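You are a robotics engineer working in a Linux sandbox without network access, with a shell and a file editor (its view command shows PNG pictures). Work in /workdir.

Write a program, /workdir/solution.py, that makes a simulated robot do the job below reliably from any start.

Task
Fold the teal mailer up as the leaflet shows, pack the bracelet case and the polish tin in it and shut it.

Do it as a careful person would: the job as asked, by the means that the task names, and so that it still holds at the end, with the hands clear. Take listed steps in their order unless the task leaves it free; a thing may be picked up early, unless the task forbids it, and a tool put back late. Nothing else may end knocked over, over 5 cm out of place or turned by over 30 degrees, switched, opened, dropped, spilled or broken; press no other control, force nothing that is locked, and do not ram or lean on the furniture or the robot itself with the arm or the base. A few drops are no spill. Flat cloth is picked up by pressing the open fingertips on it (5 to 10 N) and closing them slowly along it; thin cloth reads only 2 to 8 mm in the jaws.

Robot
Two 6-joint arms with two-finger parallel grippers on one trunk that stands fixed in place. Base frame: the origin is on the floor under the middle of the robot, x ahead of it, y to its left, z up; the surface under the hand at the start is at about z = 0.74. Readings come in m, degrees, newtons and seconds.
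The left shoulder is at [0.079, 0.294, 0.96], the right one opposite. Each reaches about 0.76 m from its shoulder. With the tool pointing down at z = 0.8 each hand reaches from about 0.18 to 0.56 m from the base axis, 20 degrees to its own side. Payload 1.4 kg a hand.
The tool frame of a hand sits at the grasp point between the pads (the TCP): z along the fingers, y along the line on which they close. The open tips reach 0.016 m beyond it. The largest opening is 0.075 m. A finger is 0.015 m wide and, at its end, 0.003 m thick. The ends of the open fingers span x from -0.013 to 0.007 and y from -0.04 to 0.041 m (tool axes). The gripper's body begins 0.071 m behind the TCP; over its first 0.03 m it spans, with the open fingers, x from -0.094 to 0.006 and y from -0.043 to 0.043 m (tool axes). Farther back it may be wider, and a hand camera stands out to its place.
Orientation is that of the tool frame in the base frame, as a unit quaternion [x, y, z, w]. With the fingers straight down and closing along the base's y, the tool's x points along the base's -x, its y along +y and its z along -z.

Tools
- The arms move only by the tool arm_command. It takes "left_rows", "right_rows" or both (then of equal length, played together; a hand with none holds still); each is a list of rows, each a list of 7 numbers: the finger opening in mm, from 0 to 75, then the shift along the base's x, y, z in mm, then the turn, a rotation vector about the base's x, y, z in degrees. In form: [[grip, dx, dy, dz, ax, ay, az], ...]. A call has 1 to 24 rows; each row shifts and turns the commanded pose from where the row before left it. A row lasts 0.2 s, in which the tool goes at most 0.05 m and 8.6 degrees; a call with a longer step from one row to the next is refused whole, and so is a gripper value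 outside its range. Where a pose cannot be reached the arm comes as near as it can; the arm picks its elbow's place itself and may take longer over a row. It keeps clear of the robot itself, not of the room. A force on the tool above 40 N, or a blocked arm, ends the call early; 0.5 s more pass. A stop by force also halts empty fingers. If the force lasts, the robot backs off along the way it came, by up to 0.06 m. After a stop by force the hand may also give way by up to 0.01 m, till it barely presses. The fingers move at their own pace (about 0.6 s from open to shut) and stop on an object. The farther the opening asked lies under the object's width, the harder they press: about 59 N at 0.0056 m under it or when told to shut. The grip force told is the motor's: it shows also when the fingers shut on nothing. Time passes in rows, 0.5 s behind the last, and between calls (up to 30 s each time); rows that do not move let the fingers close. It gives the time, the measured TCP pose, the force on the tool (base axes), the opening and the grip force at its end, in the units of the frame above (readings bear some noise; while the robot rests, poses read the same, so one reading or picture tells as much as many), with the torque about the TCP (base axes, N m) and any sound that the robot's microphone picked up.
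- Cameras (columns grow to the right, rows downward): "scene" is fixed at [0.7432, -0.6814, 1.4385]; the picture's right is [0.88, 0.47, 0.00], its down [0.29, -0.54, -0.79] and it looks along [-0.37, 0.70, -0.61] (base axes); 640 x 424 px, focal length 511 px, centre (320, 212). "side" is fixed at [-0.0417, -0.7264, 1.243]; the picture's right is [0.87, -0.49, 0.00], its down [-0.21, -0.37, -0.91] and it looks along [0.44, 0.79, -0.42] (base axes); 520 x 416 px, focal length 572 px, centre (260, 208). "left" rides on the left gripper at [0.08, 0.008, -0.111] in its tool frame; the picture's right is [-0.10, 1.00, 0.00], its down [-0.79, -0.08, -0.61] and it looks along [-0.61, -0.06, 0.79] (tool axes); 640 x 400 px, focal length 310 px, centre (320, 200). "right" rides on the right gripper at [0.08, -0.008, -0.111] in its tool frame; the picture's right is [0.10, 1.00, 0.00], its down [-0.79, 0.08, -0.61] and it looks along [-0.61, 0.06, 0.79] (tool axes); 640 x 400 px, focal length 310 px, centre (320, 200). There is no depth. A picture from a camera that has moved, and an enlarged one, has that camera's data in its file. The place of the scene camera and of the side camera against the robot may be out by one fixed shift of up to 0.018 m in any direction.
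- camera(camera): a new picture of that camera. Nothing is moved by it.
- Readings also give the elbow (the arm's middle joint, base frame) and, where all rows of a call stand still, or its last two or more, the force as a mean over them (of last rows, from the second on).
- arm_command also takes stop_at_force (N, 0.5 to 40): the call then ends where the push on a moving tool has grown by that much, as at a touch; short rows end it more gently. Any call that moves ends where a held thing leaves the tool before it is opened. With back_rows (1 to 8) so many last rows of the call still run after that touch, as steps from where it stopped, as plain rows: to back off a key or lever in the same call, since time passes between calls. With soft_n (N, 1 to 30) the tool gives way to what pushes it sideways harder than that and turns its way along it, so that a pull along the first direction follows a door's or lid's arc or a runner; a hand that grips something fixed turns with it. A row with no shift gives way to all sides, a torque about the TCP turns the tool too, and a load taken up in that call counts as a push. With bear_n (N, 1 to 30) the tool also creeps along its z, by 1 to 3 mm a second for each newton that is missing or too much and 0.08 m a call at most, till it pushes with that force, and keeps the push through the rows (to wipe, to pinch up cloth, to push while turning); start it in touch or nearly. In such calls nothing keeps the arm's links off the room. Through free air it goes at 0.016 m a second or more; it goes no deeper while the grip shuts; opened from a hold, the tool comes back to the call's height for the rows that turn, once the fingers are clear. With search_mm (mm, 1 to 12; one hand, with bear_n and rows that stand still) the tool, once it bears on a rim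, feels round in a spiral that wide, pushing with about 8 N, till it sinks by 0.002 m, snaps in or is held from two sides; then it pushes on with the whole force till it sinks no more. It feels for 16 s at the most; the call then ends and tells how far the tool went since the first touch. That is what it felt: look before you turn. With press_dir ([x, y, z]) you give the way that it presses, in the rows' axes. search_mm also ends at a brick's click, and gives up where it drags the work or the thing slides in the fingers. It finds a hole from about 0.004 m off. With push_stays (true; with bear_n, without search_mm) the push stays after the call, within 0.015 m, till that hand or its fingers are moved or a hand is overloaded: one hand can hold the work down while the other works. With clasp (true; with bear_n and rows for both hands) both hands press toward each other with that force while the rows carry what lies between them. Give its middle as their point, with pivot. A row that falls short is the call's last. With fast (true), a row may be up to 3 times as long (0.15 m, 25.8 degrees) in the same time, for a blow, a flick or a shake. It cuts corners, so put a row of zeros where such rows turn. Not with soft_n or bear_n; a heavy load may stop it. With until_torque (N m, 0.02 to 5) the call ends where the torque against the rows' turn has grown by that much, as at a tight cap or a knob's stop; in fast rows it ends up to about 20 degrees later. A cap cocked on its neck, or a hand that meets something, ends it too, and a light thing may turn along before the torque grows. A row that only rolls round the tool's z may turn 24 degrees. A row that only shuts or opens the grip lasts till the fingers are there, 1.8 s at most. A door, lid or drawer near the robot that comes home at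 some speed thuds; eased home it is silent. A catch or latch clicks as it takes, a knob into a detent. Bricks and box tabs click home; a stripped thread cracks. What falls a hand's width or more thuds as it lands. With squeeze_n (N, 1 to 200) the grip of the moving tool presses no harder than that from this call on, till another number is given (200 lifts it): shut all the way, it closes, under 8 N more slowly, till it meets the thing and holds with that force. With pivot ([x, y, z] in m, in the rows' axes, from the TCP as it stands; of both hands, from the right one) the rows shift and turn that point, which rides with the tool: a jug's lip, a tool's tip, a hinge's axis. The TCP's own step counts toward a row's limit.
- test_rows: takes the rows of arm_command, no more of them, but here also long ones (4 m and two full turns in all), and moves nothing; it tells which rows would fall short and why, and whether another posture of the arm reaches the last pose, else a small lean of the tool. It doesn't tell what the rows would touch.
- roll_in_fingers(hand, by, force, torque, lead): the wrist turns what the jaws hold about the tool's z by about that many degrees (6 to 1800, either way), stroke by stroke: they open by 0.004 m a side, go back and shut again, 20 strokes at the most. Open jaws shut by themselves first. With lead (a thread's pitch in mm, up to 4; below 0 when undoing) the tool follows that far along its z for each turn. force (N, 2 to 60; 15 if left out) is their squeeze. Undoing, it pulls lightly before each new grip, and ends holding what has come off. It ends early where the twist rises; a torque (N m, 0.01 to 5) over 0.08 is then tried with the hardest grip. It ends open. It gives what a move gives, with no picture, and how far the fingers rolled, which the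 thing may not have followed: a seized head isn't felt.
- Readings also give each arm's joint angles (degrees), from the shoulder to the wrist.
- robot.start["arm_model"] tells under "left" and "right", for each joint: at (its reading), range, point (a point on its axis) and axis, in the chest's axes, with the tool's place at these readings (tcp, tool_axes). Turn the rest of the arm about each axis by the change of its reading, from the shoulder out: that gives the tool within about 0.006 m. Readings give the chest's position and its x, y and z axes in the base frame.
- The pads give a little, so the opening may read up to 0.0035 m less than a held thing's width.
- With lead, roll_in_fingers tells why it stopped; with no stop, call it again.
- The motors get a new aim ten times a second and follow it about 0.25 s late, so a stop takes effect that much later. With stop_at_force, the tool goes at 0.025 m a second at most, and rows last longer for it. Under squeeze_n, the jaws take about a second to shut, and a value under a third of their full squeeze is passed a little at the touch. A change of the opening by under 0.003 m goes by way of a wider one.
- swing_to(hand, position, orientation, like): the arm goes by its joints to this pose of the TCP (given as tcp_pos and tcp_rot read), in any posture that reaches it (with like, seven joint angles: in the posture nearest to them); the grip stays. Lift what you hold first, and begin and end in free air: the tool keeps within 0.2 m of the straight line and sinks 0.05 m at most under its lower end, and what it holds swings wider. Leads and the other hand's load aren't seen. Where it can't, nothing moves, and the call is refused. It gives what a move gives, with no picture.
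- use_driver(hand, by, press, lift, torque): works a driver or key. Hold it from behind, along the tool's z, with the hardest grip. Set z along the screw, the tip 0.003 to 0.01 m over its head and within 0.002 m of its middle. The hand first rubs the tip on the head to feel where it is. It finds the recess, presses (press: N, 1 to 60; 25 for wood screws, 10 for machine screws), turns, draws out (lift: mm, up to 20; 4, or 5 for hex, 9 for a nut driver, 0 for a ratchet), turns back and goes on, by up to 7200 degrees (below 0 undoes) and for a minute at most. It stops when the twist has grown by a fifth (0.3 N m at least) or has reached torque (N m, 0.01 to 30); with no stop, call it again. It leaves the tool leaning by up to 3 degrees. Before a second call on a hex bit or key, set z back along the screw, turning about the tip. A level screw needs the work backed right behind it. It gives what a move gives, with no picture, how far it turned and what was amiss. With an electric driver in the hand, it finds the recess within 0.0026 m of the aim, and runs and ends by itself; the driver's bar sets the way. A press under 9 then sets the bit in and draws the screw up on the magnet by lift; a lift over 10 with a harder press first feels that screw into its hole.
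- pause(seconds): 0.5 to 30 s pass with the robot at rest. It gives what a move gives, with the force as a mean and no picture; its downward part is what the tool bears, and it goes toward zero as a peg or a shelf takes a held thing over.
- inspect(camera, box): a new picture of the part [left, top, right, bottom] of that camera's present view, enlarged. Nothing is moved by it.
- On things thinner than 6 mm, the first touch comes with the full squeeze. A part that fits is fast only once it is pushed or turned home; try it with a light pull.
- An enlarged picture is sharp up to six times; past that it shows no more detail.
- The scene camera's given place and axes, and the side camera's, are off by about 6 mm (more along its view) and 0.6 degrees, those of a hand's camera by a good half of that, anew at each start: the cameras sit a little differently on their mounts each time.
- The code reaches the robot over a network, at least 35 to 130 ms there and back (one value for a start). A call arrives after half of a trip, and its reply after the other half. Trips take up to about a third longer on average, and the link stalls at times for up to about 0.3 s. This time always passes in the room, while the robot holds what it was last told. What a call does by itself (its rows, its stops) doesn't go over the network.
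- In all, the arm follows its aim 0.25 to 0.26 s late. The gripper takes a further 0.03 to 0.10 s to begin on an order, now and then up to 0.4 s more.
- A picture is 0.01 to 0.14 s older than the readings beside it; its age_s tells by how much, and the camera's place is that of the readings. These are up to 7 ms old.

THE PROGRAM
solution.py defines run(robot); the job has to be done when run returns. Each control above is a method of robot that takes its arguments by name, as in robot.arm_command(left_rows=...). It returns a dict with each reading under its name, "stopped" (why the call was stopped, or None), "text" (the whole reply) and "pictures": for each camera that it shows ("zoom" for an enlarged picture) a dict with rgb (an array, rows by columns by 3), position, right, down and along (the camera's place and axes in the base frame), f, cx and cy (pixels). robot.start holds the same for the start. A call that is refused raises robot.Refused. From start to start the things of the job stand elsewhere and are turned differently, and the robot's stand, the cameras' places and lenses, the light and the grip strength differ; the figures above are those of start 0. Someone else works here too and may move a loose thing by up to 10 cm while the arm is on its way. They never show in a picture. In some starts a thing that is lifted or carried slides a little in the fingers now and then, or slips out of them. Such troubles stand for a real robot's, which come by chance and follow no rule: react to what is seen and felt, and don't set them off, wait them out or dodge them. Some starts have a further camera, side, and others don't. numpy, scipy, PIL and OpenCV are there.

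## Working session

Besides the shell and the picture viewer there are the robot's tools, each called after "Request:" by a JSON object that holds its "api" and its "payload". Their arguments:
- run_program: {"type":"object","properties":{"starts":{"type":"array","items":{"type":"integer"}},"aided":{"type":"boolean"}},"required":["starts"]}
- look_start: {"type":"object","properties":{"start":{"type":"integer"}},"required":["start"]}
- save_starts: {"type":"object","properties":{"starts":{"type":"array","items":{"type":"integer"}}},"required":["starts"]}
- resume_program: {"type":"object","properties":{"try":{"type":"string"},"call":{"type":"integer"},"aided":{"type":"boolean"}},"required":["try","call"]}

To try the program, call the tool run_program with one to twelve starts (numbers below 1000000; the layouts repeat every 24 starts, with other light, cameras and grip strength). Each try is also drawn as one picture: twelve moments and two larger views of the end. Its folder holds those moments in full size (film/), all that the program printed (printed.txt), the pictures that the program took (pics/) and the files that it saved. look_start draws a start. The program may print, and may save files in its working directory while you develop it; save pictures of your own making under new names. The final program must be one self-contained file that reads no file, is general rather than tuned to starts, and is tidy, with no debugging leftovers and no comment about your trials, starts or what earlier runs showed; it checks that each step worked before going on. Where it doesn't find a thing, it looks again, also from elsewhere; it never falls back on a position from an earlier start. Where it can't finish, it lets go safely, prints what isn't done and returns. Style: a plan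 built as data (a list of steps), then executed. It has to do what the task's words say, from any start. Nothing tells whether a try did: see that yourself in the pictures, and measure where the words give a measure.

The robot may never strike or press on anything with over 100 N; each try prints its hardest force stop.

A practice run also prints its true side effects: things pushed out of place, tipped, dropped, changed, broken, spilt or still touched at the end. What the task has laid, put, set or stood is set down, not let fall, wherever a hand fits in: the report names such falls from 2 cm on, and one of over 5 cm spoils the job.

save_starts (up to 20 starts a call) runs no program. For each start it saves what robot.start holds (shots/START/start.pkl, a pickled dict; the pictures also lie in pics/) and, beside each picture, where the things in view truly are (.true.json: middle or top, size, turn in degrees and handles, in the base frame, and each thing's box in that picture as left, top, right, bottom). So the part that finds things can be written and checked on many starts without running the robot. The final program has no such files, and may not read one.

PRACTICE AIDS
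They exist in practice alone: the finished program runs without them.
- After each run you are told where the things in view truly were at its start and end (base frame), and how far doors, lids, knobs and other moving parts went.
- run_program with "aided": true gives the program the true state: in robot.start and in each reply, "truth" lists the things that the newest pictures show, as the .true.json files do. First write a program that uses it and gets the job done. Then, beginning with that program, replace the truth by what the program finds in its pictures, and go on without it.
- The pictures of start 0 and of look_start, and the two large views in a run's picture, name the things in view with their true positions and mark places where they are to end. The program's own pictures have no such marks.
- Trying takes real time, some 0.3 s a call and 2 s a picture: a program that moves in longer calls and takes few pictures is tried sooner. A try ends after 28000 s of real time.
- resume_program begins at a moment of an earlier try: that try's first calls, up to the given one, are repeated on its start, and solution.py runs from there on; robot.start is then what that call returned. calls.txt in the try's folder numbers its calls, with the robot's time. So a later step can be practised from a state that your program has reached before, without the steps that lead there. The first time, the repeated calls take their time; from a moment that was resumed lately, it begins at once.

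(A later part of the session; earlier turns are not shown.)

View /workdir/pics/m.png

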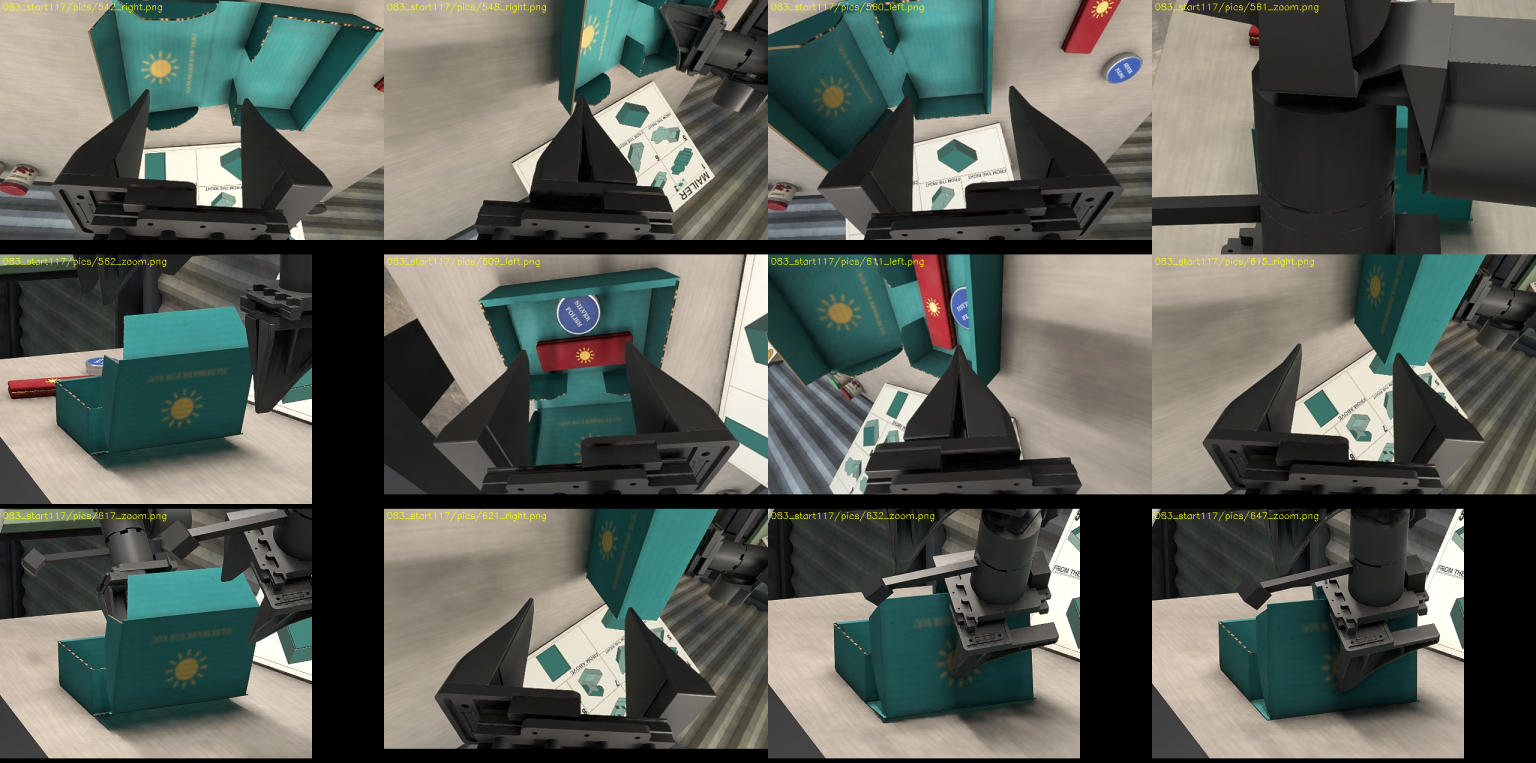

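```bash
cd /workdir && cat src/g_job.py
```

```text
# ---------------------------------------------------------------- the job

class Job(Carrier):
    SIDE_HINGE = {'near side': (86, -42, 0), 'far side': (-86, -42, 0)}
    WALL_SHAPES = [{'front wall': (90, 1), 'wall top': (82, 2), 'inner wall': (98, 2)},
                   {'front wall': (50, 9), 'wall top': (38, 8), 'inner wall': (60, 18)},
                   {'front wall': (47, 7), 'wall top': (38, 9), 'inner wall': (8, 6)},
                   {'front wall': (47, 7), 'wall top': (4, 3), 'inner wall': (2, 2)}]
    LID_SHAPES = [{'back wall': (88, 1.5), 'lid': (90, 4), 'flap': (88, 2)},
                  {'back wall': (84, 4), 'lid': (60, 9), 'flap': (65, 6)},
                  {'back wall': (50, 7), 'lid': (45, 10), 'flap': (65, 6)},
                  {'back wall': (38, 8), 'lid': (4, 8), 'flap': (62, 5)}]

    def __init__(self, robot):
        super().__init__(robot)
        self.table, self.edge, self.done = Table(), None, set()
        self.things = {'bracelet case': Thing('bracelet case', 125, 42, red_tint),
                       'polish tin': Thing('polish tin', 52, 52, blue_tint)}
        self.attempt, self.shapes = 0, [{}]

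    # ---- checks

    def noted(self, what):
        return what in self.done

    def bent(self, name, least, most=125):
        return self.state.sigma(name) < Tracker.DOUBT and least <= self.state[name] <= most

    def upright(self, name):
        return self.bent(name, 84 - 3 * self.attempt)

    def work_place(self):
        """Square to the table, with the near side over its edge if the hands can work there."""
        x = np.clip(395, self.edge + 82, self.edge + 130) if self.edge > 240 else 385
        return np.array([0, x, 35 * self.front.side])

    def squared(self):
        return (abs(self.state['place'] - self.work_place()) < np.array([3, 6, 14]) * (1 + 0.3 * self.attempt)).all()

    def tray_place(self):
        """Where the hands reach the far side, or later get round the lid."""
        if self.state['far wing'] < 88 and self.state['near wing'] < 11:
            return np.minimum(self.work_place(), [0, max(400, self.edge + 50), np.inf])
        return np.array([0, max(np.clip(self.edge + 190, 395, 415), self.edge + 85), 120 * self.front.side])

    def placed(self, slack=1):
        return (abs(self.state['place'] - self.tray_place()) < np.array([8, 15, 20]) * (slack + 0.3 * self.attempt)).all()

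    def clearance(self, thing, pose):
        """The least distance of a thing at this pose from the blank's way to the work place and from the room for work."""
        moves = [self.state.place() @ M for phase in self.glide(self.work_place()) for M in phase]
        swept, outline = np.concatenate([apply(M, CARD.points[::4]) for M in moves]), apply(pose, thing.outline)
        return min((outline[:, 1] * self.front.side).min() - 285, *(gap(swept, p) for p in np.r_[outline, pose[None, :3, 3]]))

    def is_aside(self, thing):
        return (thing.pose is not None and self.clearance(thing, thing.pose) > 8
                and (self.choose_grasp(self.front, thing, []) or (None, 90))[1] < 20)

    def all_aside(self):
        return all(map(self.is_aside, self.things.values()))

    def packed(self, name):
        thing = self.things[name]
        if thing.pose is None or name not in self.done:
            return False
        outline = apply(inv(self.state.place()), thing.footprint())
        return abs(outline[:, 0]).max() < 74 and abs(outline[:, 1]).max() < 60

    def curled(self):
        return self.state['wall top'] + self.state['inner wall'] > 25

    def latched(self):
        return self.link.clicks >= 2

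    def lid_down(self):
        return self.bent('back wall', 80) and self.bent('lid', 78)

    # ---- steps

    def get_bearings(self):
        """Find the blank, calibrate the cameras and joints on it, and map the table."""
        if self.attempt:
            self.park(self.front, self.back)
        views = {camera: self.link.picture(camera) for camera in self.fixed}
        _, mirror, *place = max(self.state.find_mailer(view, camera, (1, -1), np.array([430, 0])) for camera, view in views.items())
        self.state.mirror[1, 1] = mirror
        self.state.expect('place', place, [2, 20, 20])
        self.back, self.front = (self.link.arms[name] for name in ('right', 'left')[::mirror])
        if not self.survey():
            raise Trouble('the blank was not found')
        seen = dict.fromkeys(self.link.arms, 0)

        def look(camera):
            view = self.link.picture(camera)
            if self.state.update(view, camera):
                self.state.prepare(view, camera)
                self.table.add(view, self.state['place'][1])
                seen[camera] = seen.get(camera, 0) + 1
        for arm in self.link.arms.values():
            self.state.find_lens(arm)
            look(arm.name)
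        for near, apart, height, yaw, pitch in ((80, 170, 190, 0, 0), (50, 150, 130, 55, 20), (30, 170, 110, 80, -5)):
            _, x, y = self.state['place']
            ways = {}
            for arm in self.link.arms.values():
                spot = (np.clip(x - near, 290, 400), np.clip(arm.side * (y - 40 * mirror) + apart, 60, 330) * arm.side, TABLE + height)
                bulk = rot(-arm.side * yaw * Z) @ N
                ways[arm] = [way(self.local(hand(spot, bulk, lean(bulk, pitch))), 75)]
            self.move(ways)
            for camera in self.link.arms:
                look(camera)
        self.park(self.front, self.back)
        for camera in self.fixed:
            look(camera)
        self.edge = self.table.edge()
        for thing in self.things.values():
            thing.edge = self.edge
        log('   edge', self.edge, np.array(self.table.edges).T, seen)  #dev
        if min(seen['left'], seen['right']) >= 2:
            self.done.add('bearings')

    def free_spot(self, thing, pitch, arms, ys, merit):
        """The best tool pose, by a merit of the thing's pose, at which these arms can set it down on a free spot."""
        others, options = [other for other in self.things.values() if other is not thing], []
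        for x in np.arange(max(self.edge + 25 + thing.length / 2, 310), 545, 15):
            for y in ys:
                pose = frame(p=(x, y, TABLE + thing.HEIGHT))
                outline = apply(pose, thing.outline)
                room = min(gap(outline, p) for other in others for p in np.r_[other.footprint(), other.pose[None, :3, 3]])
                options.append((merit(pose) + 3 * min(room, 45), x, y))
        for _, x, y in sorted(options, reverse=True):
            poses = [hand((x, y, TABLE + thing.HEIGHT - self.GRASP_DEPTH), N, lean(N, p)) for p in (pitch, 0, 20)]
            if arms[0].margin(poses[0], frame(p=Z * 70) @ poses[0]) > 2 and all(max(map(arm.margin, poses[1:])) > 4 for arm in arms[1:]):
                return poses[0]
        raise Trouble(f'there is no room for the {thing.name}')

    def shelve(self, thing):
        """Take a thing to the side of the front hand, by way of the middle if it lies on the other side."""
        def middle(pose):
            n, v, _ = apply(inv(self.state.place()), pose[:3, 3])
            return 5 * min(0, max(abs(n) - 100, abs(v) - 90)) - 0.3 * abs(pose[1, 3]) - 0.3 * abs(pose[0, 3] - 340)

        def aside(pose):
            around = apply(pose, np.concatenate([thing.outline * s for s in (0.4, 0.8, 1.25)]))
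            return (4 * min(self.clearance(thing, pose), 25) - 60 * self.table.covered(around)
                    - 0.1 * np.linalg.norm(pose[:2, 3] - [390, 350 * self.front.side]))
        others = [other for other in self.things.values() if other is not thing]
        legs = [((self.front, self.front), np.arange(335, 460, 20) * self.front.side, aside)]
        if thing.pose[1, 3] * self.front.side < 0 and not self.choose_grasp(self.front, thing, others):
            legs.insert(0, ((self.back, self.front), np.arange(-140, 141, 20), middle))
        for arms, ys, merit in legs:
            pitch = self.pick(arms[0], thing, others)
            self.set_down(arms[0], thing, lambda: self.free_spot(thing, pitch, arms, ys, merit),
                          lambda: [self.sight(arms[0], other) for other in others], 40, 20)
            self.shift(arms[0], Z * 25, 75)
            self.sight(arms[0], thing)
            if arms[0] is self.back:
                self.park(self.back)

    def set_aside(self):
        for thing in self.things.values():
            self.find(thing)
        for thing in sorted(self.things.values(), key=lambda thing: -thing.pose[1, 3] * self.front.side):
            if not self.is_aside(thing):
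                self.shelve(thing)
        self.rise(self.front, 110)
        self.disturb()
        self.survey()

    def square_blank(self):
        self.drag(self.work_place(), self.edge)
        self.park(self.front, self.back)
        self.survey()

    def lift_near_side(self):
        overhang = self.state['place'][1] - 143 < self.edge - 4
        self.pinch(self.front, 'near side', self.SIDE_HINGE['near side'], 57, V, *((26, -9) if overhang else (30, -2)))

    def lift_panel(self, name):
        """Hold a side or a wing on the table and lift the blank by the opposite side."""
        n, wall = (1, 'far side') if 'near' in name else (-1, 'near side')
        self.pin(self.back, (100 * n, 55) if 'side' in name else (97 * n, 190), V, -V, height=100)
        pose = self.grasp_wall(self.front, wall, -33, V, 8 if n > 0 else 28)
        self.hoist(self.front, wall, pose, {name: 42, wall: 0 if self.latched() else -13}, self.back)
        self.let_go(self.front)
        self.done.add(name)
        if not self.latched():
            self.state.loosen('far wing' if 'side' in name else 'far side', 5)
        self.measure(self.front if 'side' in name else self.back, name, 18, 50)

    def fold_side(self, name):
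        far = name == 'far side'
        if self.state[name] < (14 if far else 11) and self.attempt % 4 < 3:
            return self.lift_panel(name) if far else self.lift_near_side()
        self.pin(self.back, (30 if far else -10, 95), V)
        self.crease(self.front, name, self.SIDE_HINGE[name], 57, V, 170 if self.state[name] > 60 else 160, 20 if far else 10)
        self.rise(self.back)

    def fold_ear(self, name):
        arm = self.front if 'front' in name else self.back
        holder, away = self.other(arm), -outward(name)
        if apply(self.pose(arm), TIP) @ away > -40:
            self.park(arm)
        self.pin(holder, (10, 90 * away[1]), away, height=100)
        self.ear(arm, name, 152 + 4 * self.attempt)
        self.rise(holder, 110)

    def straighten_side(self, name):
        self.park(self.back)
        self.straighten(self.front, name)

    def lift_front_wall(self):
        self.park(self.back)
        pose = self.grasp_wall(self.front, 'near side', -10, V, -10)
        self.hoist(self.front, 'near side', pose, {'front wall': 45})
        self.let_go(self.front)
        self.overlook(self.front, -50)
        self.measure(self.front, 'front wall', 20, 60)

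    def hold_floor(self):
        self.hover(self.front, way(hand((0, -200, 130), -N, lean(V, 20)), self.front.grip))
        self.pin(self.back, (0, 18), V, -V, 33, force=9, height=100)

    def fold_front_wall(self):
        self.hold_floor()
        self.raise_front(self.front)
        self.rise(self.back, 110)
        self.park(self.back)
        self.overlook(self.front, -20)
        self.measure(self.front, 'front wall', 49, 100)

    def crease_wall_top(self):
        self.park(self.back)
        self.shapes = self.WALL_SHAPES[2:]
        self.curl(self.front)
        self.overlook(self.front, -20)
        self.recognise(self.shapes, self.front)

    def roll_front_wall(self):
        if not self.curled():
            self.crease_wall_top()
        self.hold_floor()
        self.shapes = self.WALL_SHAPES
        self.roll_in(self.front, self.back)
        for name in ('front wall', 'near side', 'far side', 'near front ear', 'far front ear'):
            self.state.expect(name, 90, 1.5)
        self.done.add('rolled')

    def click_tabs(self):
        if self.state['front wall'] < 75:
            self.roll_front_wall()
        elif self.attempt:
            self.approach(self.front, self.astride(20, 40), 70, squeeze_n=200)
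        self.latch(self.front, 9 + self.attempt)
        self.disturb(8)
        if self.latched():
            self.shapes = [dict.fromkeys(('front wall', 'wall top', 'inner wall'), (90, 0.5))]
        self.recognise(self.shapes, self.front)

    def fold_wing(self, name):
        n = 1 if name == 'near wing' else -1
        hinge = 82.3 * n, 203, 0
        if self.attempt % 2 == 0 and (self.state[name] < 11 or not (self.attempt or name in self.done)):
            if self.state['place'][1] - 103 * n < self.edge:
                self.park(self.front)
                return self.pinch(self.back, name, hinge, 51.7, -V, 26, -9)
            return self.lift_panel(name)
        self.pin(self.front, (-15 if n > 0 else 30, 148), -V, tilt=35, height=120)
        self.crease(self.back, name, hinge, 51.7, -V, (150 if n > 0 else 159) + 3 * self.attempt, 25 if n > 0 else 30, 3)
        self.rise(self.front, 120)
        self.park(self.back)

    def slide_tray(self):
        goal, pose = self.tray_place(), self.grasp_wall(self.front, 'near side', -25, V, 28)
        points = [way(M @ pose, 0) for phase in self.glide(goal) for M in phase]
        self.move({self.front: points})
        self.settle(self.front, points[-1])
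        self.state.expect('place', goal, [2.5, 6, 6])
        self.let_go(self.front)
        self.look(self.front)

    def lift_back_wall(self):
        """Tip the tray back on its lid."""
        pose = self.grasp_wall(self.front, 'near side', -10, V, 30)
        self.hoist(self.front, 'near side', pose, {'back wall': 50})
        self.let_go(self.front)
        self.rise(self.front, 130)
        self.measure(self.front, 'back wall', 16, 50)

    def fold_flap(self):
        self.sweep_flap(self.back, self.front, 110 + 5 * self.attempt)
        self.park(self.front)
        self.overlook(self.back, 140)
        self.measure(self.back, 'flap', 61)

    def fold_back_wall(self):
        self.raise_lid(self.back, self.front)
        self.park(self.back)
        self.overlook(self.front, -20)
        self.measure(self.front, 'back wall', 40, 80)

    def pack(self, name, v, bulk, roll):
        thing, arm = self.things[name], self.front
        others = [other for other in self.things.values() if other is not thing]
        self.done.discard(name)
        if self.attempt:
            for loose in self.things.values():
                if loose.name not in self.done:
                    self.find(loose)
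        for other in others:
            if other.name not in self.done and gap(thing.footprint(), other.pose[:3, 3]) < other.width / 2 + 16:
                self.shelve(other)
        if thing.pose[1, 3] * arm.side < 0:
            self.shelve(thing)
        self.rise(arm, 130)
        pitch = self.pick(arm, thing, others)

        def goal():
            spot = (0, v, 1 + thing.HEIGHT - self.GRASP_DEPTH + thing.width / 2 * sind(roll))
            return self.state.place() @ hand(spot, bulk, lean(bulk, pitch) + V * sind(roll)) @ self.state.mirror
        self.set_down(arm, thing, goal, lambda: self.look(arm), 80, 7)
        self.rise(arm, 110, 75)
        self.disturb(3)
        self.look(arm)
        if self.sight(arm, thing) is not None:
            self.done.add(name)

    def close_lid(self):
        self.shapes = self.LID_SHAPES
        if not self.bent('lid', -10):
            raise Trouble('the lid cannot be made out')
        if self.state['lid'] < 25 and not self.placed(2.5):
            self.slide_tray()
        trim = self.lower_lid(self.back, self.front)
        for reach in (-52, -49, -47):
            if self.tuck(self.front, self.back, trim, reach):
                break
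            self.move({self.back: [self.cradle(31)]}, {self.back: trim}, step=12)
            self.state.expect('lid', 60, 4)
        self.bear_down(self.back)
        self.park(self.back)
        self.hover(self.front, way(hand((70, -30, 190), -N), 75))
        self.peek('free', at=(0, 0, 60), half=150)  #dev
        self.recognise(self.shapes, self.front)

    def press_home(self):
        if not self.lid_down():
            self.close_lid()
        flush = self.press_lid(self.front)
        self.hover(self.front, way(hand((70, 0, 150), -N), 75))
        self.recognise(self.shapes, self.front)
        verdicts = [self.boxed(self.front.name)]
        self.park(self.front)
        self.peek('end', at=(0, 0, 60), half=150)  #dev
        verdicts += [self.boxed(camera) for camera in self.fixed]
        if flush and True in verdicts and False not in verdicts:
            self.done.add('shut')

    def stand_clear(self):
        """Put down what is carried, let go and take the hands out of the way."""
        for arm in self.link.arms.values():
            arm.command = arm.pose.copy()
            if arm.load is not None and arm.width > 20:
                self.shift(arm, -Z * np.clip(apply(self.pose(arm), TIP)[2] - 4, 0, 200), rows=8, stop_at_force=12)
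            arm.load = None
            with suppress(Bump):
                self.shift(arm, grip=min(75, arm.width + 12), rows=3, squeeze_n=200)
            with suppress(Bump):
                self.withdraw(arm, 60)
            with suppress(Bump):
                self.rise(arm, 170)
        self.park(self.front, self.back)

    def recover(self):
        """Get clear, find the mailer again and bring it back if it has strayed."""
        self.stand_clear()
        self.disturb(8)
        self.state.loosen('creases', 2)
        self.recognise(self.shapes)
        self.overlook(self.front, -40)
        self.recognise(self.shapes, self.front)
        if self.bent('near side', 74) and self.state['lid'] < 25 and not self.placed():
            self.slide_tray()


# Each step: what it is for, how it is done, how one tells that it is done, and how often it may be tried.
PLAN = [
    ('find the blank', (Job.get_bearings,), (Job.noted, 'bearings'), 3),
    ('set the case and the tin aside', (Job.set_aside,), (Job.all_aside,), 6),
    ('square the blank', (Job.square_blank,), (Job.squared,), 6),
    ('fold the near side up', (Job.fold_side, 'near side'), (Job.bent, 'near side', 74), 15),
    ('draw the blank within reach', (Job.slide_tray,), (Job.placed,), 3),
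    ('lift the far wing', (Job.lift_panel, 'far wing'), (Job.bent, 'far wing', 13), 3),
    ('fold the far side up', (Job.fold_side, 'far side'), (Job.bent, 'far side', 74), 7),
    ('set the near side upright', (Job.fold_side, 'near side'), (Job.bent, 'near side', 74), 2),
    *[(f'fold the {ear} in', (Job.fold_ear, ear), (Job.bent, ear, 68), 3)
      for ear in ('near front ear', 'far front ear', 'near back ear', 'far back ear')],
    ('lift the front wall', (Job.lift_front_wall,), (Job.bent, 'front wall', 12), 3),
    *[(f'straighten the {side}', (Job.straighten_side, side), (Job.upright, side), 3) for side in ('far side', 'near side')],
    ('fold the front wall up', (Job.fold_front_wall,), (Job.bent, 'front wall', 38), 3),
    ('crease the wall top', (Job.crease_wall_top,), (Job.curled,), 3),
    ('roll the inner wall over the ears', (Job.roll_front_wall,), (Job.noted, 'rolled'), 3),
    ('click the tabs home', (Job.click_tabs,), (Job.latched,), 5),
    ('fold the far wing', (Job.fold_wing, 'far wing'), (Job.bent, 'far wing', 88), 6),
    ('slide the tray along', (Job.slide_tray,), (Job.placed,), 4),
    ('fold the near wing', (Job.fold_wing, 'near wing'), (Job.bent, 'near wing', 88), 8),
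    ('lift the back wall', (Job.lift_back_wall,), (Job.bent, 'back wall', 10), 3),
    ('fold the flap', (Job.fold_flap,), (Job.bent, 'flap', 50), 4),
    ('fold the back wall up', (Job.fold_back_wall,), (Job.bent, 'back wall', 25), 3),
    ('pack the bracelet case', (Job.pack, 'bracelet case', 27, -N, 10), (Job.packed, 'bracelet case'), 5),
    ('pack the polish tin', (Job.pack, 'polish tin', -27, V, 0), (Job.packed, 'polish tin'), 5),
    ('lead the lid over and tuck the flap in', (Job.close_lid,), (Job.lid_down,), 4),
    ('press the lid shut', (Job.press_home,), (Job.noted, 'shut'), 2),
]


def carry_out(job, action, check, tries):
    """Try a step till its check holds; returns None, or why it does not."""
    reason = 'it did not take'
    for job.attempt in range(tries):
        if check[0](job, *check[1:]):
            return None
        try:
            action[0](job, *action[1:])
        except (Trouble, np.linalg.LinAlgError) as trouble:
            reason = str(trouble)
            log('!! trouble', reason)  #dev
            with suppress(Trouble):
                job.recover()
    return None if check[0](job, *check[1:]) else reason


def run(robot):
    job = Job(robot)
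    for index, (purpose, *step) in enumerate(PLAN):
        reason = carry_out(job, *step)
        if reason:
            with suppress(Trouble):
                job.stand_clear()
            print(f'Could not {purpose}: {reason}.')
            print('Not done:', '; '.join(left[0] for left in PLAN[index:]) + '.')
            return
    print('The mailer is folded, packed and shut.')
```

```bash
cd /workdir && grep -n "    def \|^class \|^def " src/e_ops.py && sed -n '/    def drag/,/    def pinch/p' src/e_ops.py
```

```text
3:def way(pose, grip, force=None, contact=None):
8:def shifted(point, by):
12:def raised(point, height):
16:def outward(name):
21:class Hands:
24:    def __init__(self, robot):
30:    def other(self, arm):
33:    def local(self, pose):
37:    def pose(self, arm):
40:    def miss(self, arm, point):
43:    def move(self, ways, trims=None, **options):
46:        def command(arm, pose, force, contact):
52:    def lead(self, ways, every=3, limit=22, trims=None, **options):
63:    def shift(self, arm, by=(0, 0, 0), grip=None, rows=2, **options):
68:    def settle(self, arm, point, times=1, limit=14):
81:    def wait(self, seconds):
84:    def rise(self, arm, height=100, grip=None):
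88:    def withdraw(self, arm, distance):
92:    def park(self, *arms):
95:    def hover(self, arm, point, **options):
103:    def approach(self, arm, point, height, **options):
108:    def picture(self, camera):
118:    def look(self, arm):
125:    def overlook(self, arm, v):
130:    def survey(self):
134:    def search(self):
146:    def best_of(self, shapes, fit):
158:    def recognise(self, shapes, *arms):
167:    def disturb(self, shift=4):
170:    def measure(self, arm, name, guess, most=130):
193:class Folder(Hands):
196:    def pin(self, arm, at, away, bulk=-N, tilt=25, force=11, height=80, level=0, brace=(0, 0, 0)):
203:    def glide(self, goal):
211:    def drag(self, goal, edge):
213:        def plan(arm):
243:    def pinch(self, arm, name, hinge, length, bulk, roll, tilt):
250:        def at(height, turn, width, grip, force=None):
266:    def crease(self, arm, name, hinge, length, bulk, peak, pitch, push=0):
270:        def at(angle, bite=8, push=0):
296:    def grasp_wall(self, arm, name, v, bulk, pitch):
300:        def at(grip, angle=None):
312:    def hoist(self, arm, wall, pose, bends, holder=None):
318:        def wall_frame(part):
337:    def straighten(self, arm, name):
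348:    def let_go(self, arm):
355:    def ear(self, arm, name, peak):
359:        def at(angle, height=6, clear=0, opening=32, push=0):
381:    def on_inner_wall(wall, curl, lever):
386:    def raise_front(self, arm):
388:        def at(wall, curl=12):
391:        def under(clear):
406:    def curl(self, arm):
408:        def at(wall, curl, grip=0, lever=28, push=0):
429:    def roll_in(self, arm, holder):
431:        def at(wall, curl, lever):
438:        def through(*stages):
455:    def astride(height, grip, push=0):
459:    def latch(self, arm, force):
476:    def press_top(self, arm, n, v, force):
478:        def top(height, push=0):
486:    def sweep_flap(self, arm, holder, peak):
490:        def at(angle, back=0, clear=0, push=0):
520:    def behind_lid(wall, lid, back=0, push=0):
526:    def raise_lid(self, arm, holder):
545:    def cradle(self, gape, back=0, push=0):
558:    def lower_lid(self, arm, holder):
587:    def tuck(self, arm, holder, trim, reach):
589:        def finger(v, z, push=0):
612:    def bear_down(self, arm):
620:    def press_lid(self, arm):
622:        def top(height, push=0):
636:    def boxed(self, camera):
641:        def outline(grow, top):
    def drag(self, goal, edge):
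        """Slide the blank to a place under two fingertips."""
        def plan(arm):
            options, (turning, shifting) = [], self.glide(goal)
            for n in (0, 35, -35):
                for v in (180, 140, 215) if arm is self.back else (-105, -150):
                    ends = [apply(self.state.place() @ M, (n, v, 0)) for M in (turning[0], *shifting[::len(shifting) - 1])]
                    radial = unit((np.mean(ends, 0) - arm.shoulder) * [1, 1, 0])
                    for pitch in (10, 20, 32):
                        spare = arm.margin(*(hand(end + Z * h, radial, lean(radial, pitch)) for end in ends for h in (0, 80)))
                        merit = min(spare, 8) + min(0, min(end[0] for end in ends) - edge - 30) - 0.01 * len(options)
                        options.append((merit, (n, v, 0), self.local(hand(np.zeros(3), radial, lean(radial, pitch)))))
            _, spot, pose = max(options, key=lambda option: option[0])
            return lambda M, z=0, force=None: way(frame(pose[:3, :3], apply(M, spot) + Z * z - pose[:3, :3] @ TIP), 0, force)
        still = np.eye(4)
        for arm in (self.front, self.back):
            self.approach(arm, plan(arm)(still), 80, squeeze_n=200)
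        fingers, phases = {arm: plan(arm) for arm in (self.front, self.back)}, self.glide(goal)
        self.move({arm: [at(still, 80), at(still, 8)] for arm, at in fingers.items()})
        self.move({arm: [at(still), at(still, 0, Z * 5)] for arm, at in fingers.items()}, step=12)
        for moves in phases:
            ways = {arm: [at(M, 0, Z * 5 - np.clip((at(moves[-1])[0] - at(moves[0])[0])[:3, 3] / 4, -2.5, 2.5)) for M in moves]
                    for arm, at in fingers.items()}
            self.move(ways)
            for _ in range(2):
                turn = self.state.place()[:3, :3]
                self.link.follow({arm: [(frame(p=turn @ (self.miss(arm, points[-1]) * [1, 1, 0])) @ arm.command, 0)]
                                  for arm, points in ways.items()}, step=6)
        self.move({arm: [at(moves[-1], 5)] for arm, at in fingers.items()}, step=12)
        self.move({arm: [at(moves[-1], 100)] for arm, at in fingers.items()})
        self.state.expect('place', goal, [2.5, 7, 7])

    def pinch(self, arm, name, hinge, length, bulk, roll, tilt):
```

```bash
cd /workdir && sed -n '21,210p' src/e_ops.py
```

```text
class Hands:
    """Moves given in the mailer's frame, and the pictures that keep that frame up to date."""

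    def __init__(self, robot):
        self.link = Link(robot)
        self.state = Tracker(self.link)
        self.fixed = {name: View(picture) for name, picture in robot.start['pictures'].items() if name not in self.link.arms}
        self.front, self.back = self.link.arms['left'], self.link.arms['right']

    def other(self, arm):
        return self.front if arm is self.back else self.back

    def local(self, pose):
        """A tool pose of the base frame in the mailer's frame."""
        return inv(self.state.place()) @ pose @ self.state.mirror

    def pose(self, arm):
        return self.local(self.state.tool(arm))

    def miss(self, arm, point):
        return apply(point[0], TIP) - apply(self.pose(arm), TIP)

    def move(self, ways, trims=None, **options):
        place, mirror = self.state.place(), self.state.mirror

        def command(arm, pose, force, contact):
            goal = place @ frame(p=trims[arm] if trims else np.zeros(3)) @ pose @ mirror
            return self.state.command(arm, goal, None if force is None else place[:3, :3] @ force, apply(mirror, contact))
        self.link.follow({arm: [(command(arm, pose, force, contact), grip) for pose, grip, force, contact in points]
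                          for arm, points in ways.items()}, **options)

    def lead(self, ways, every=3, limit=22, trims=None, **options):
        """Follow waypoints in short stretches, making up for the lag of the soft joints after each."""
        trims = trims or {arm: np.zeros(3) for arm in ways}
        for first in range(0, max(map(len, ways.values())), every):
            stretch = {arm: points[first:first + every] or points[-1:] for arm, points in ways.items()}
            self.move(stretch, trims, **options)
            for arm, points in stretch.items():
                trim = trims[arm] + 0.7 * self.miss(arm, points[-1])
                trims[arm] = trim * min(1, limit / np.linalg.norm(trim))
        return trims

    def shift(self, arm, by=(0, 0, 0), grip=None, rows=2, **options):
        by = self.state.place()[:3, :3] @ by
        self.link.follow({arm: [(frame(p=by * (i + 1) / rows) @ arm.command, arm.grip if grip is None else grip)
                                for i in range(rows)]}, **options)

    def settle(self, arm, point, times=1, limit=14):
        """Make up for what the soft joints fall short of a waypoint."""
        total = np.zeros(3)
        for _ in range(times):
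            miss = self.miss(arm, point)
            if np.linalg.norm(miss) > 45:
                raise Trouble(f'the {arm.name} hand did not get to its place')
            if np.linalg.norm(miss) < 1.5:
                break
            wanted = (total + miss) * min(1, limit / np.linalg.norm(total + miss))
            self.shift(arm, wanted - total)
            total = wanted

    def wait(self, seconds):
        self.link.call('pause', seconds=seconds)

    def rise(self, arm, height=100, grip=None):
        pose = self.pose(arm)
        self.move({arm: [raised(way(pose, arm.grip if grip is None else grip), max(0, height - apply(pose, TIP)[2]))]})

    def withdraw(self, arm, distance):
        """Draw the hand back along its fingers."""
        self.move({arm: [way(self.pose(arm) @ frame(p=-Z * d), arm.grip) for d in (10, distance)]})

    def park(self, *arms):
        self.move({arm: [way(self.local(hand((340, 340 * arm.side, TABLE + 170), N)), arm.grip)] for arm in arms})

    def hover(self, arm, point, **options):
        """Go to a waypoint in free air; if the arm ends far from it, its command is taken anew from the readings."""
        self.move({arm: [point]}, **options)
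        if self.link.distance(arm.command, arm.pose, 14, 3) > 1:
            log('   resync', arm.name, self.link.distance(arm.command, arm.pose, 1, 99), self.link.distance(arm.command, arm.pose, 999, 1))  #dev
            arm.command = arm.pose.copy()
            self.move({arm: [point]})

    def approach(self, arm, point, height, **options):
        """Go to above a waypoint and look from there."""
        self.hover(arm, raised(point, height), **options)
        self.look(arm)

    def picture(self, camera):
        """A picture of the mailer; a fixed camera's is enlarged."""
        if camera in self.link.arms:
            return self.link.picture(camera)
        view = self.fixed[camera]
        frames = CARD.frames(self.state.place(), self.state['creases'])[CARD.panel]
        pixels = view.project(np.einsum('nij,nj->ni', frames[:, :3, :3], CARD.points) + frames[:, :3, 3])
        low, high = np.maximum(pixels.min(0) - 25, 0), np.minimum(pixels.max(0) + 25, view.size)
        return self.link.picture(camera, [*low, *high] if (high - low).min() > 40 else None)

    def look(self, arm):
        """Update the state from a hand's camera; if nothing fits, see whether the mailer has been moved."""
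        share = self.state.update(self.picture(arm.name), arm.name)
        if not share and self.survey():
            share = self.state.update(self.picture(arm.name), arm.name)
        return share

    def overlook(self, arm, v):
        """Take a hand to where its camera sees the inside of the card."""
        self.rise(arm, 150)
        self.hover(arm, way(hand((40, v, 170), -N, lean(-N, 8)), 75), squeeze_n=200)

    def survey(self):
        """Update the state from a fixed camera, searching the table if the mailer is not where it was."""
        return any(self.state.update(self.picture(camera), camera) for camera in self.fixed) or self.best_of([{}], self.search)

    def search(self):
        self.state.loosen('creases', 3)
        for camera in self.fixed:
            view = self.link.picture(camera)
            score, _, *place = self.state.find_mailer(view, camera, [self.state.mirror[1, 1]], self.state['place'][1:])
            log('   search', score, np.array(place))  #dev
            if score > 0.3:
                self.state.expect('place', place, [2.5, 7, 7])
                if share := self.state.update(self.picture(camera), camera):
                    return share * score
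        return 0

    def best_of(self, shapes, fit):
        """Fit the state to each shape, a table of creases' angles and their spread, and keep the best; 0 if none fits."""
        fits = [(0, self.state.x, self.state.P)]
        for shape in shapes:
            self.state.x, self.state.P = (values.copy() for values in fits[0][1:])
            for name, (angle, spread) in shape.items():
                self.state.expect(name, angle, spread)
            fits.append((fit(), self.state.x, self.state.P))
        log('   shapes', np.array([fit[0] * 100 for fit in fits[1:]]))  #dev
        share, self.state.x, self.state.P = max(fits, key=lambda found: found[0])
        return share

    def recognise(self, shapes, *arms):
        """Find out which of some shapes the mailer has, and where it is."""
        views = {camera: self.picture(camera) for camera in (*self.fixed, *(arm.name for arm in arms))}
        if not (self.best_of(shapes, lambda: sum(self.state.update(view, camera) for camera, view in views.items()))
                or self.best_of(shapes, self.search)):
            for name in shapes[0]:
                self.state.loosen(name, Tracker.DOUBT)
            raise Trouble('the mailer does not look as it should')

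    def disturb(self, shift=4):
        self.state.loosen('place', [shift / 3, shift, shift])

    def measure(self, arm, name, guess, most=130):
        """Find the angle of a crease that has just been worked on, with as many pictures as it takes."""
        angles, seen = np.arange(0, most, 2.5), False
        scores = -np.minimum(((angles - guess) / 12) ** 2, np.minimum(((angles - self.state[name]) / 15) ** 2 + 3, 8))
        self.state.expect(name, guess, 99)
        for camera in (arm.name, *self.fixed, self.other(arm).name, None):
            if camera is None:
                self.withdraw(arm, 60)
            view = self.picture(camera := camera or arm.name)
            if self.state.update(view, camera):
                scores, seen = scores + self.state.scan(view, camera, name, angles), True
                best = angles[scores.argmax()]
                self.peek_scan(name, best, scores.max() - scores[abs(angles - best) > 8].max())  #dev
                if scores.max() - scores[abs(angles - best) > 8].max() > (7 if abs(best - guess) < 15 else 25):
                    break
        if not seen:
            raise Trouble(f'the {name} could not be seen')
        self.state.expect(name, angles[scores.argmax()], 3)
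        return self.state[name]


# ---------------------------------------------------------------- the ways to bend the card

class Folder(Hands):
    ASLANT = 20

    def pin(self, arm, at, away, bulk=-N, tilt=25, force=11, height=80, level=0, brace=(0, 0, 0)):
        """Press on the card with shut fingers, the hand leaning away."""
        point = way(hand((*at, level), bulk, lean(-away, tilt)), 0)
        self.move({arm: [raised(point, above) for above in (height, 36, 20, 8)]}, squeeze_n=200)
        self.settle(arm, raised(point, 8))
        self.move({arm: [point, way(point[0], 0, Z * force + brace)]}, step=12)

    def glide(self, goal):
        """The motions, in its present frame, that first turn the mailer about its middle and then shift it to a place."""
        whole = inv(self.state.place()) @ self.state.place(goal)
        spin, middle = rotvec(whole[:3, :3]), 38 * V
        shift = apply(whole, middle) - middle
        return ([about(middle, spin * s) for s in np.linspace(0, 1, int(abs(spin[2]) / 4) + 2)],
                [about(middle, spin, shift * s) for s in np.linspace(0, 1, int(np.linalg.norm(shift) / 12) + 2)])
```

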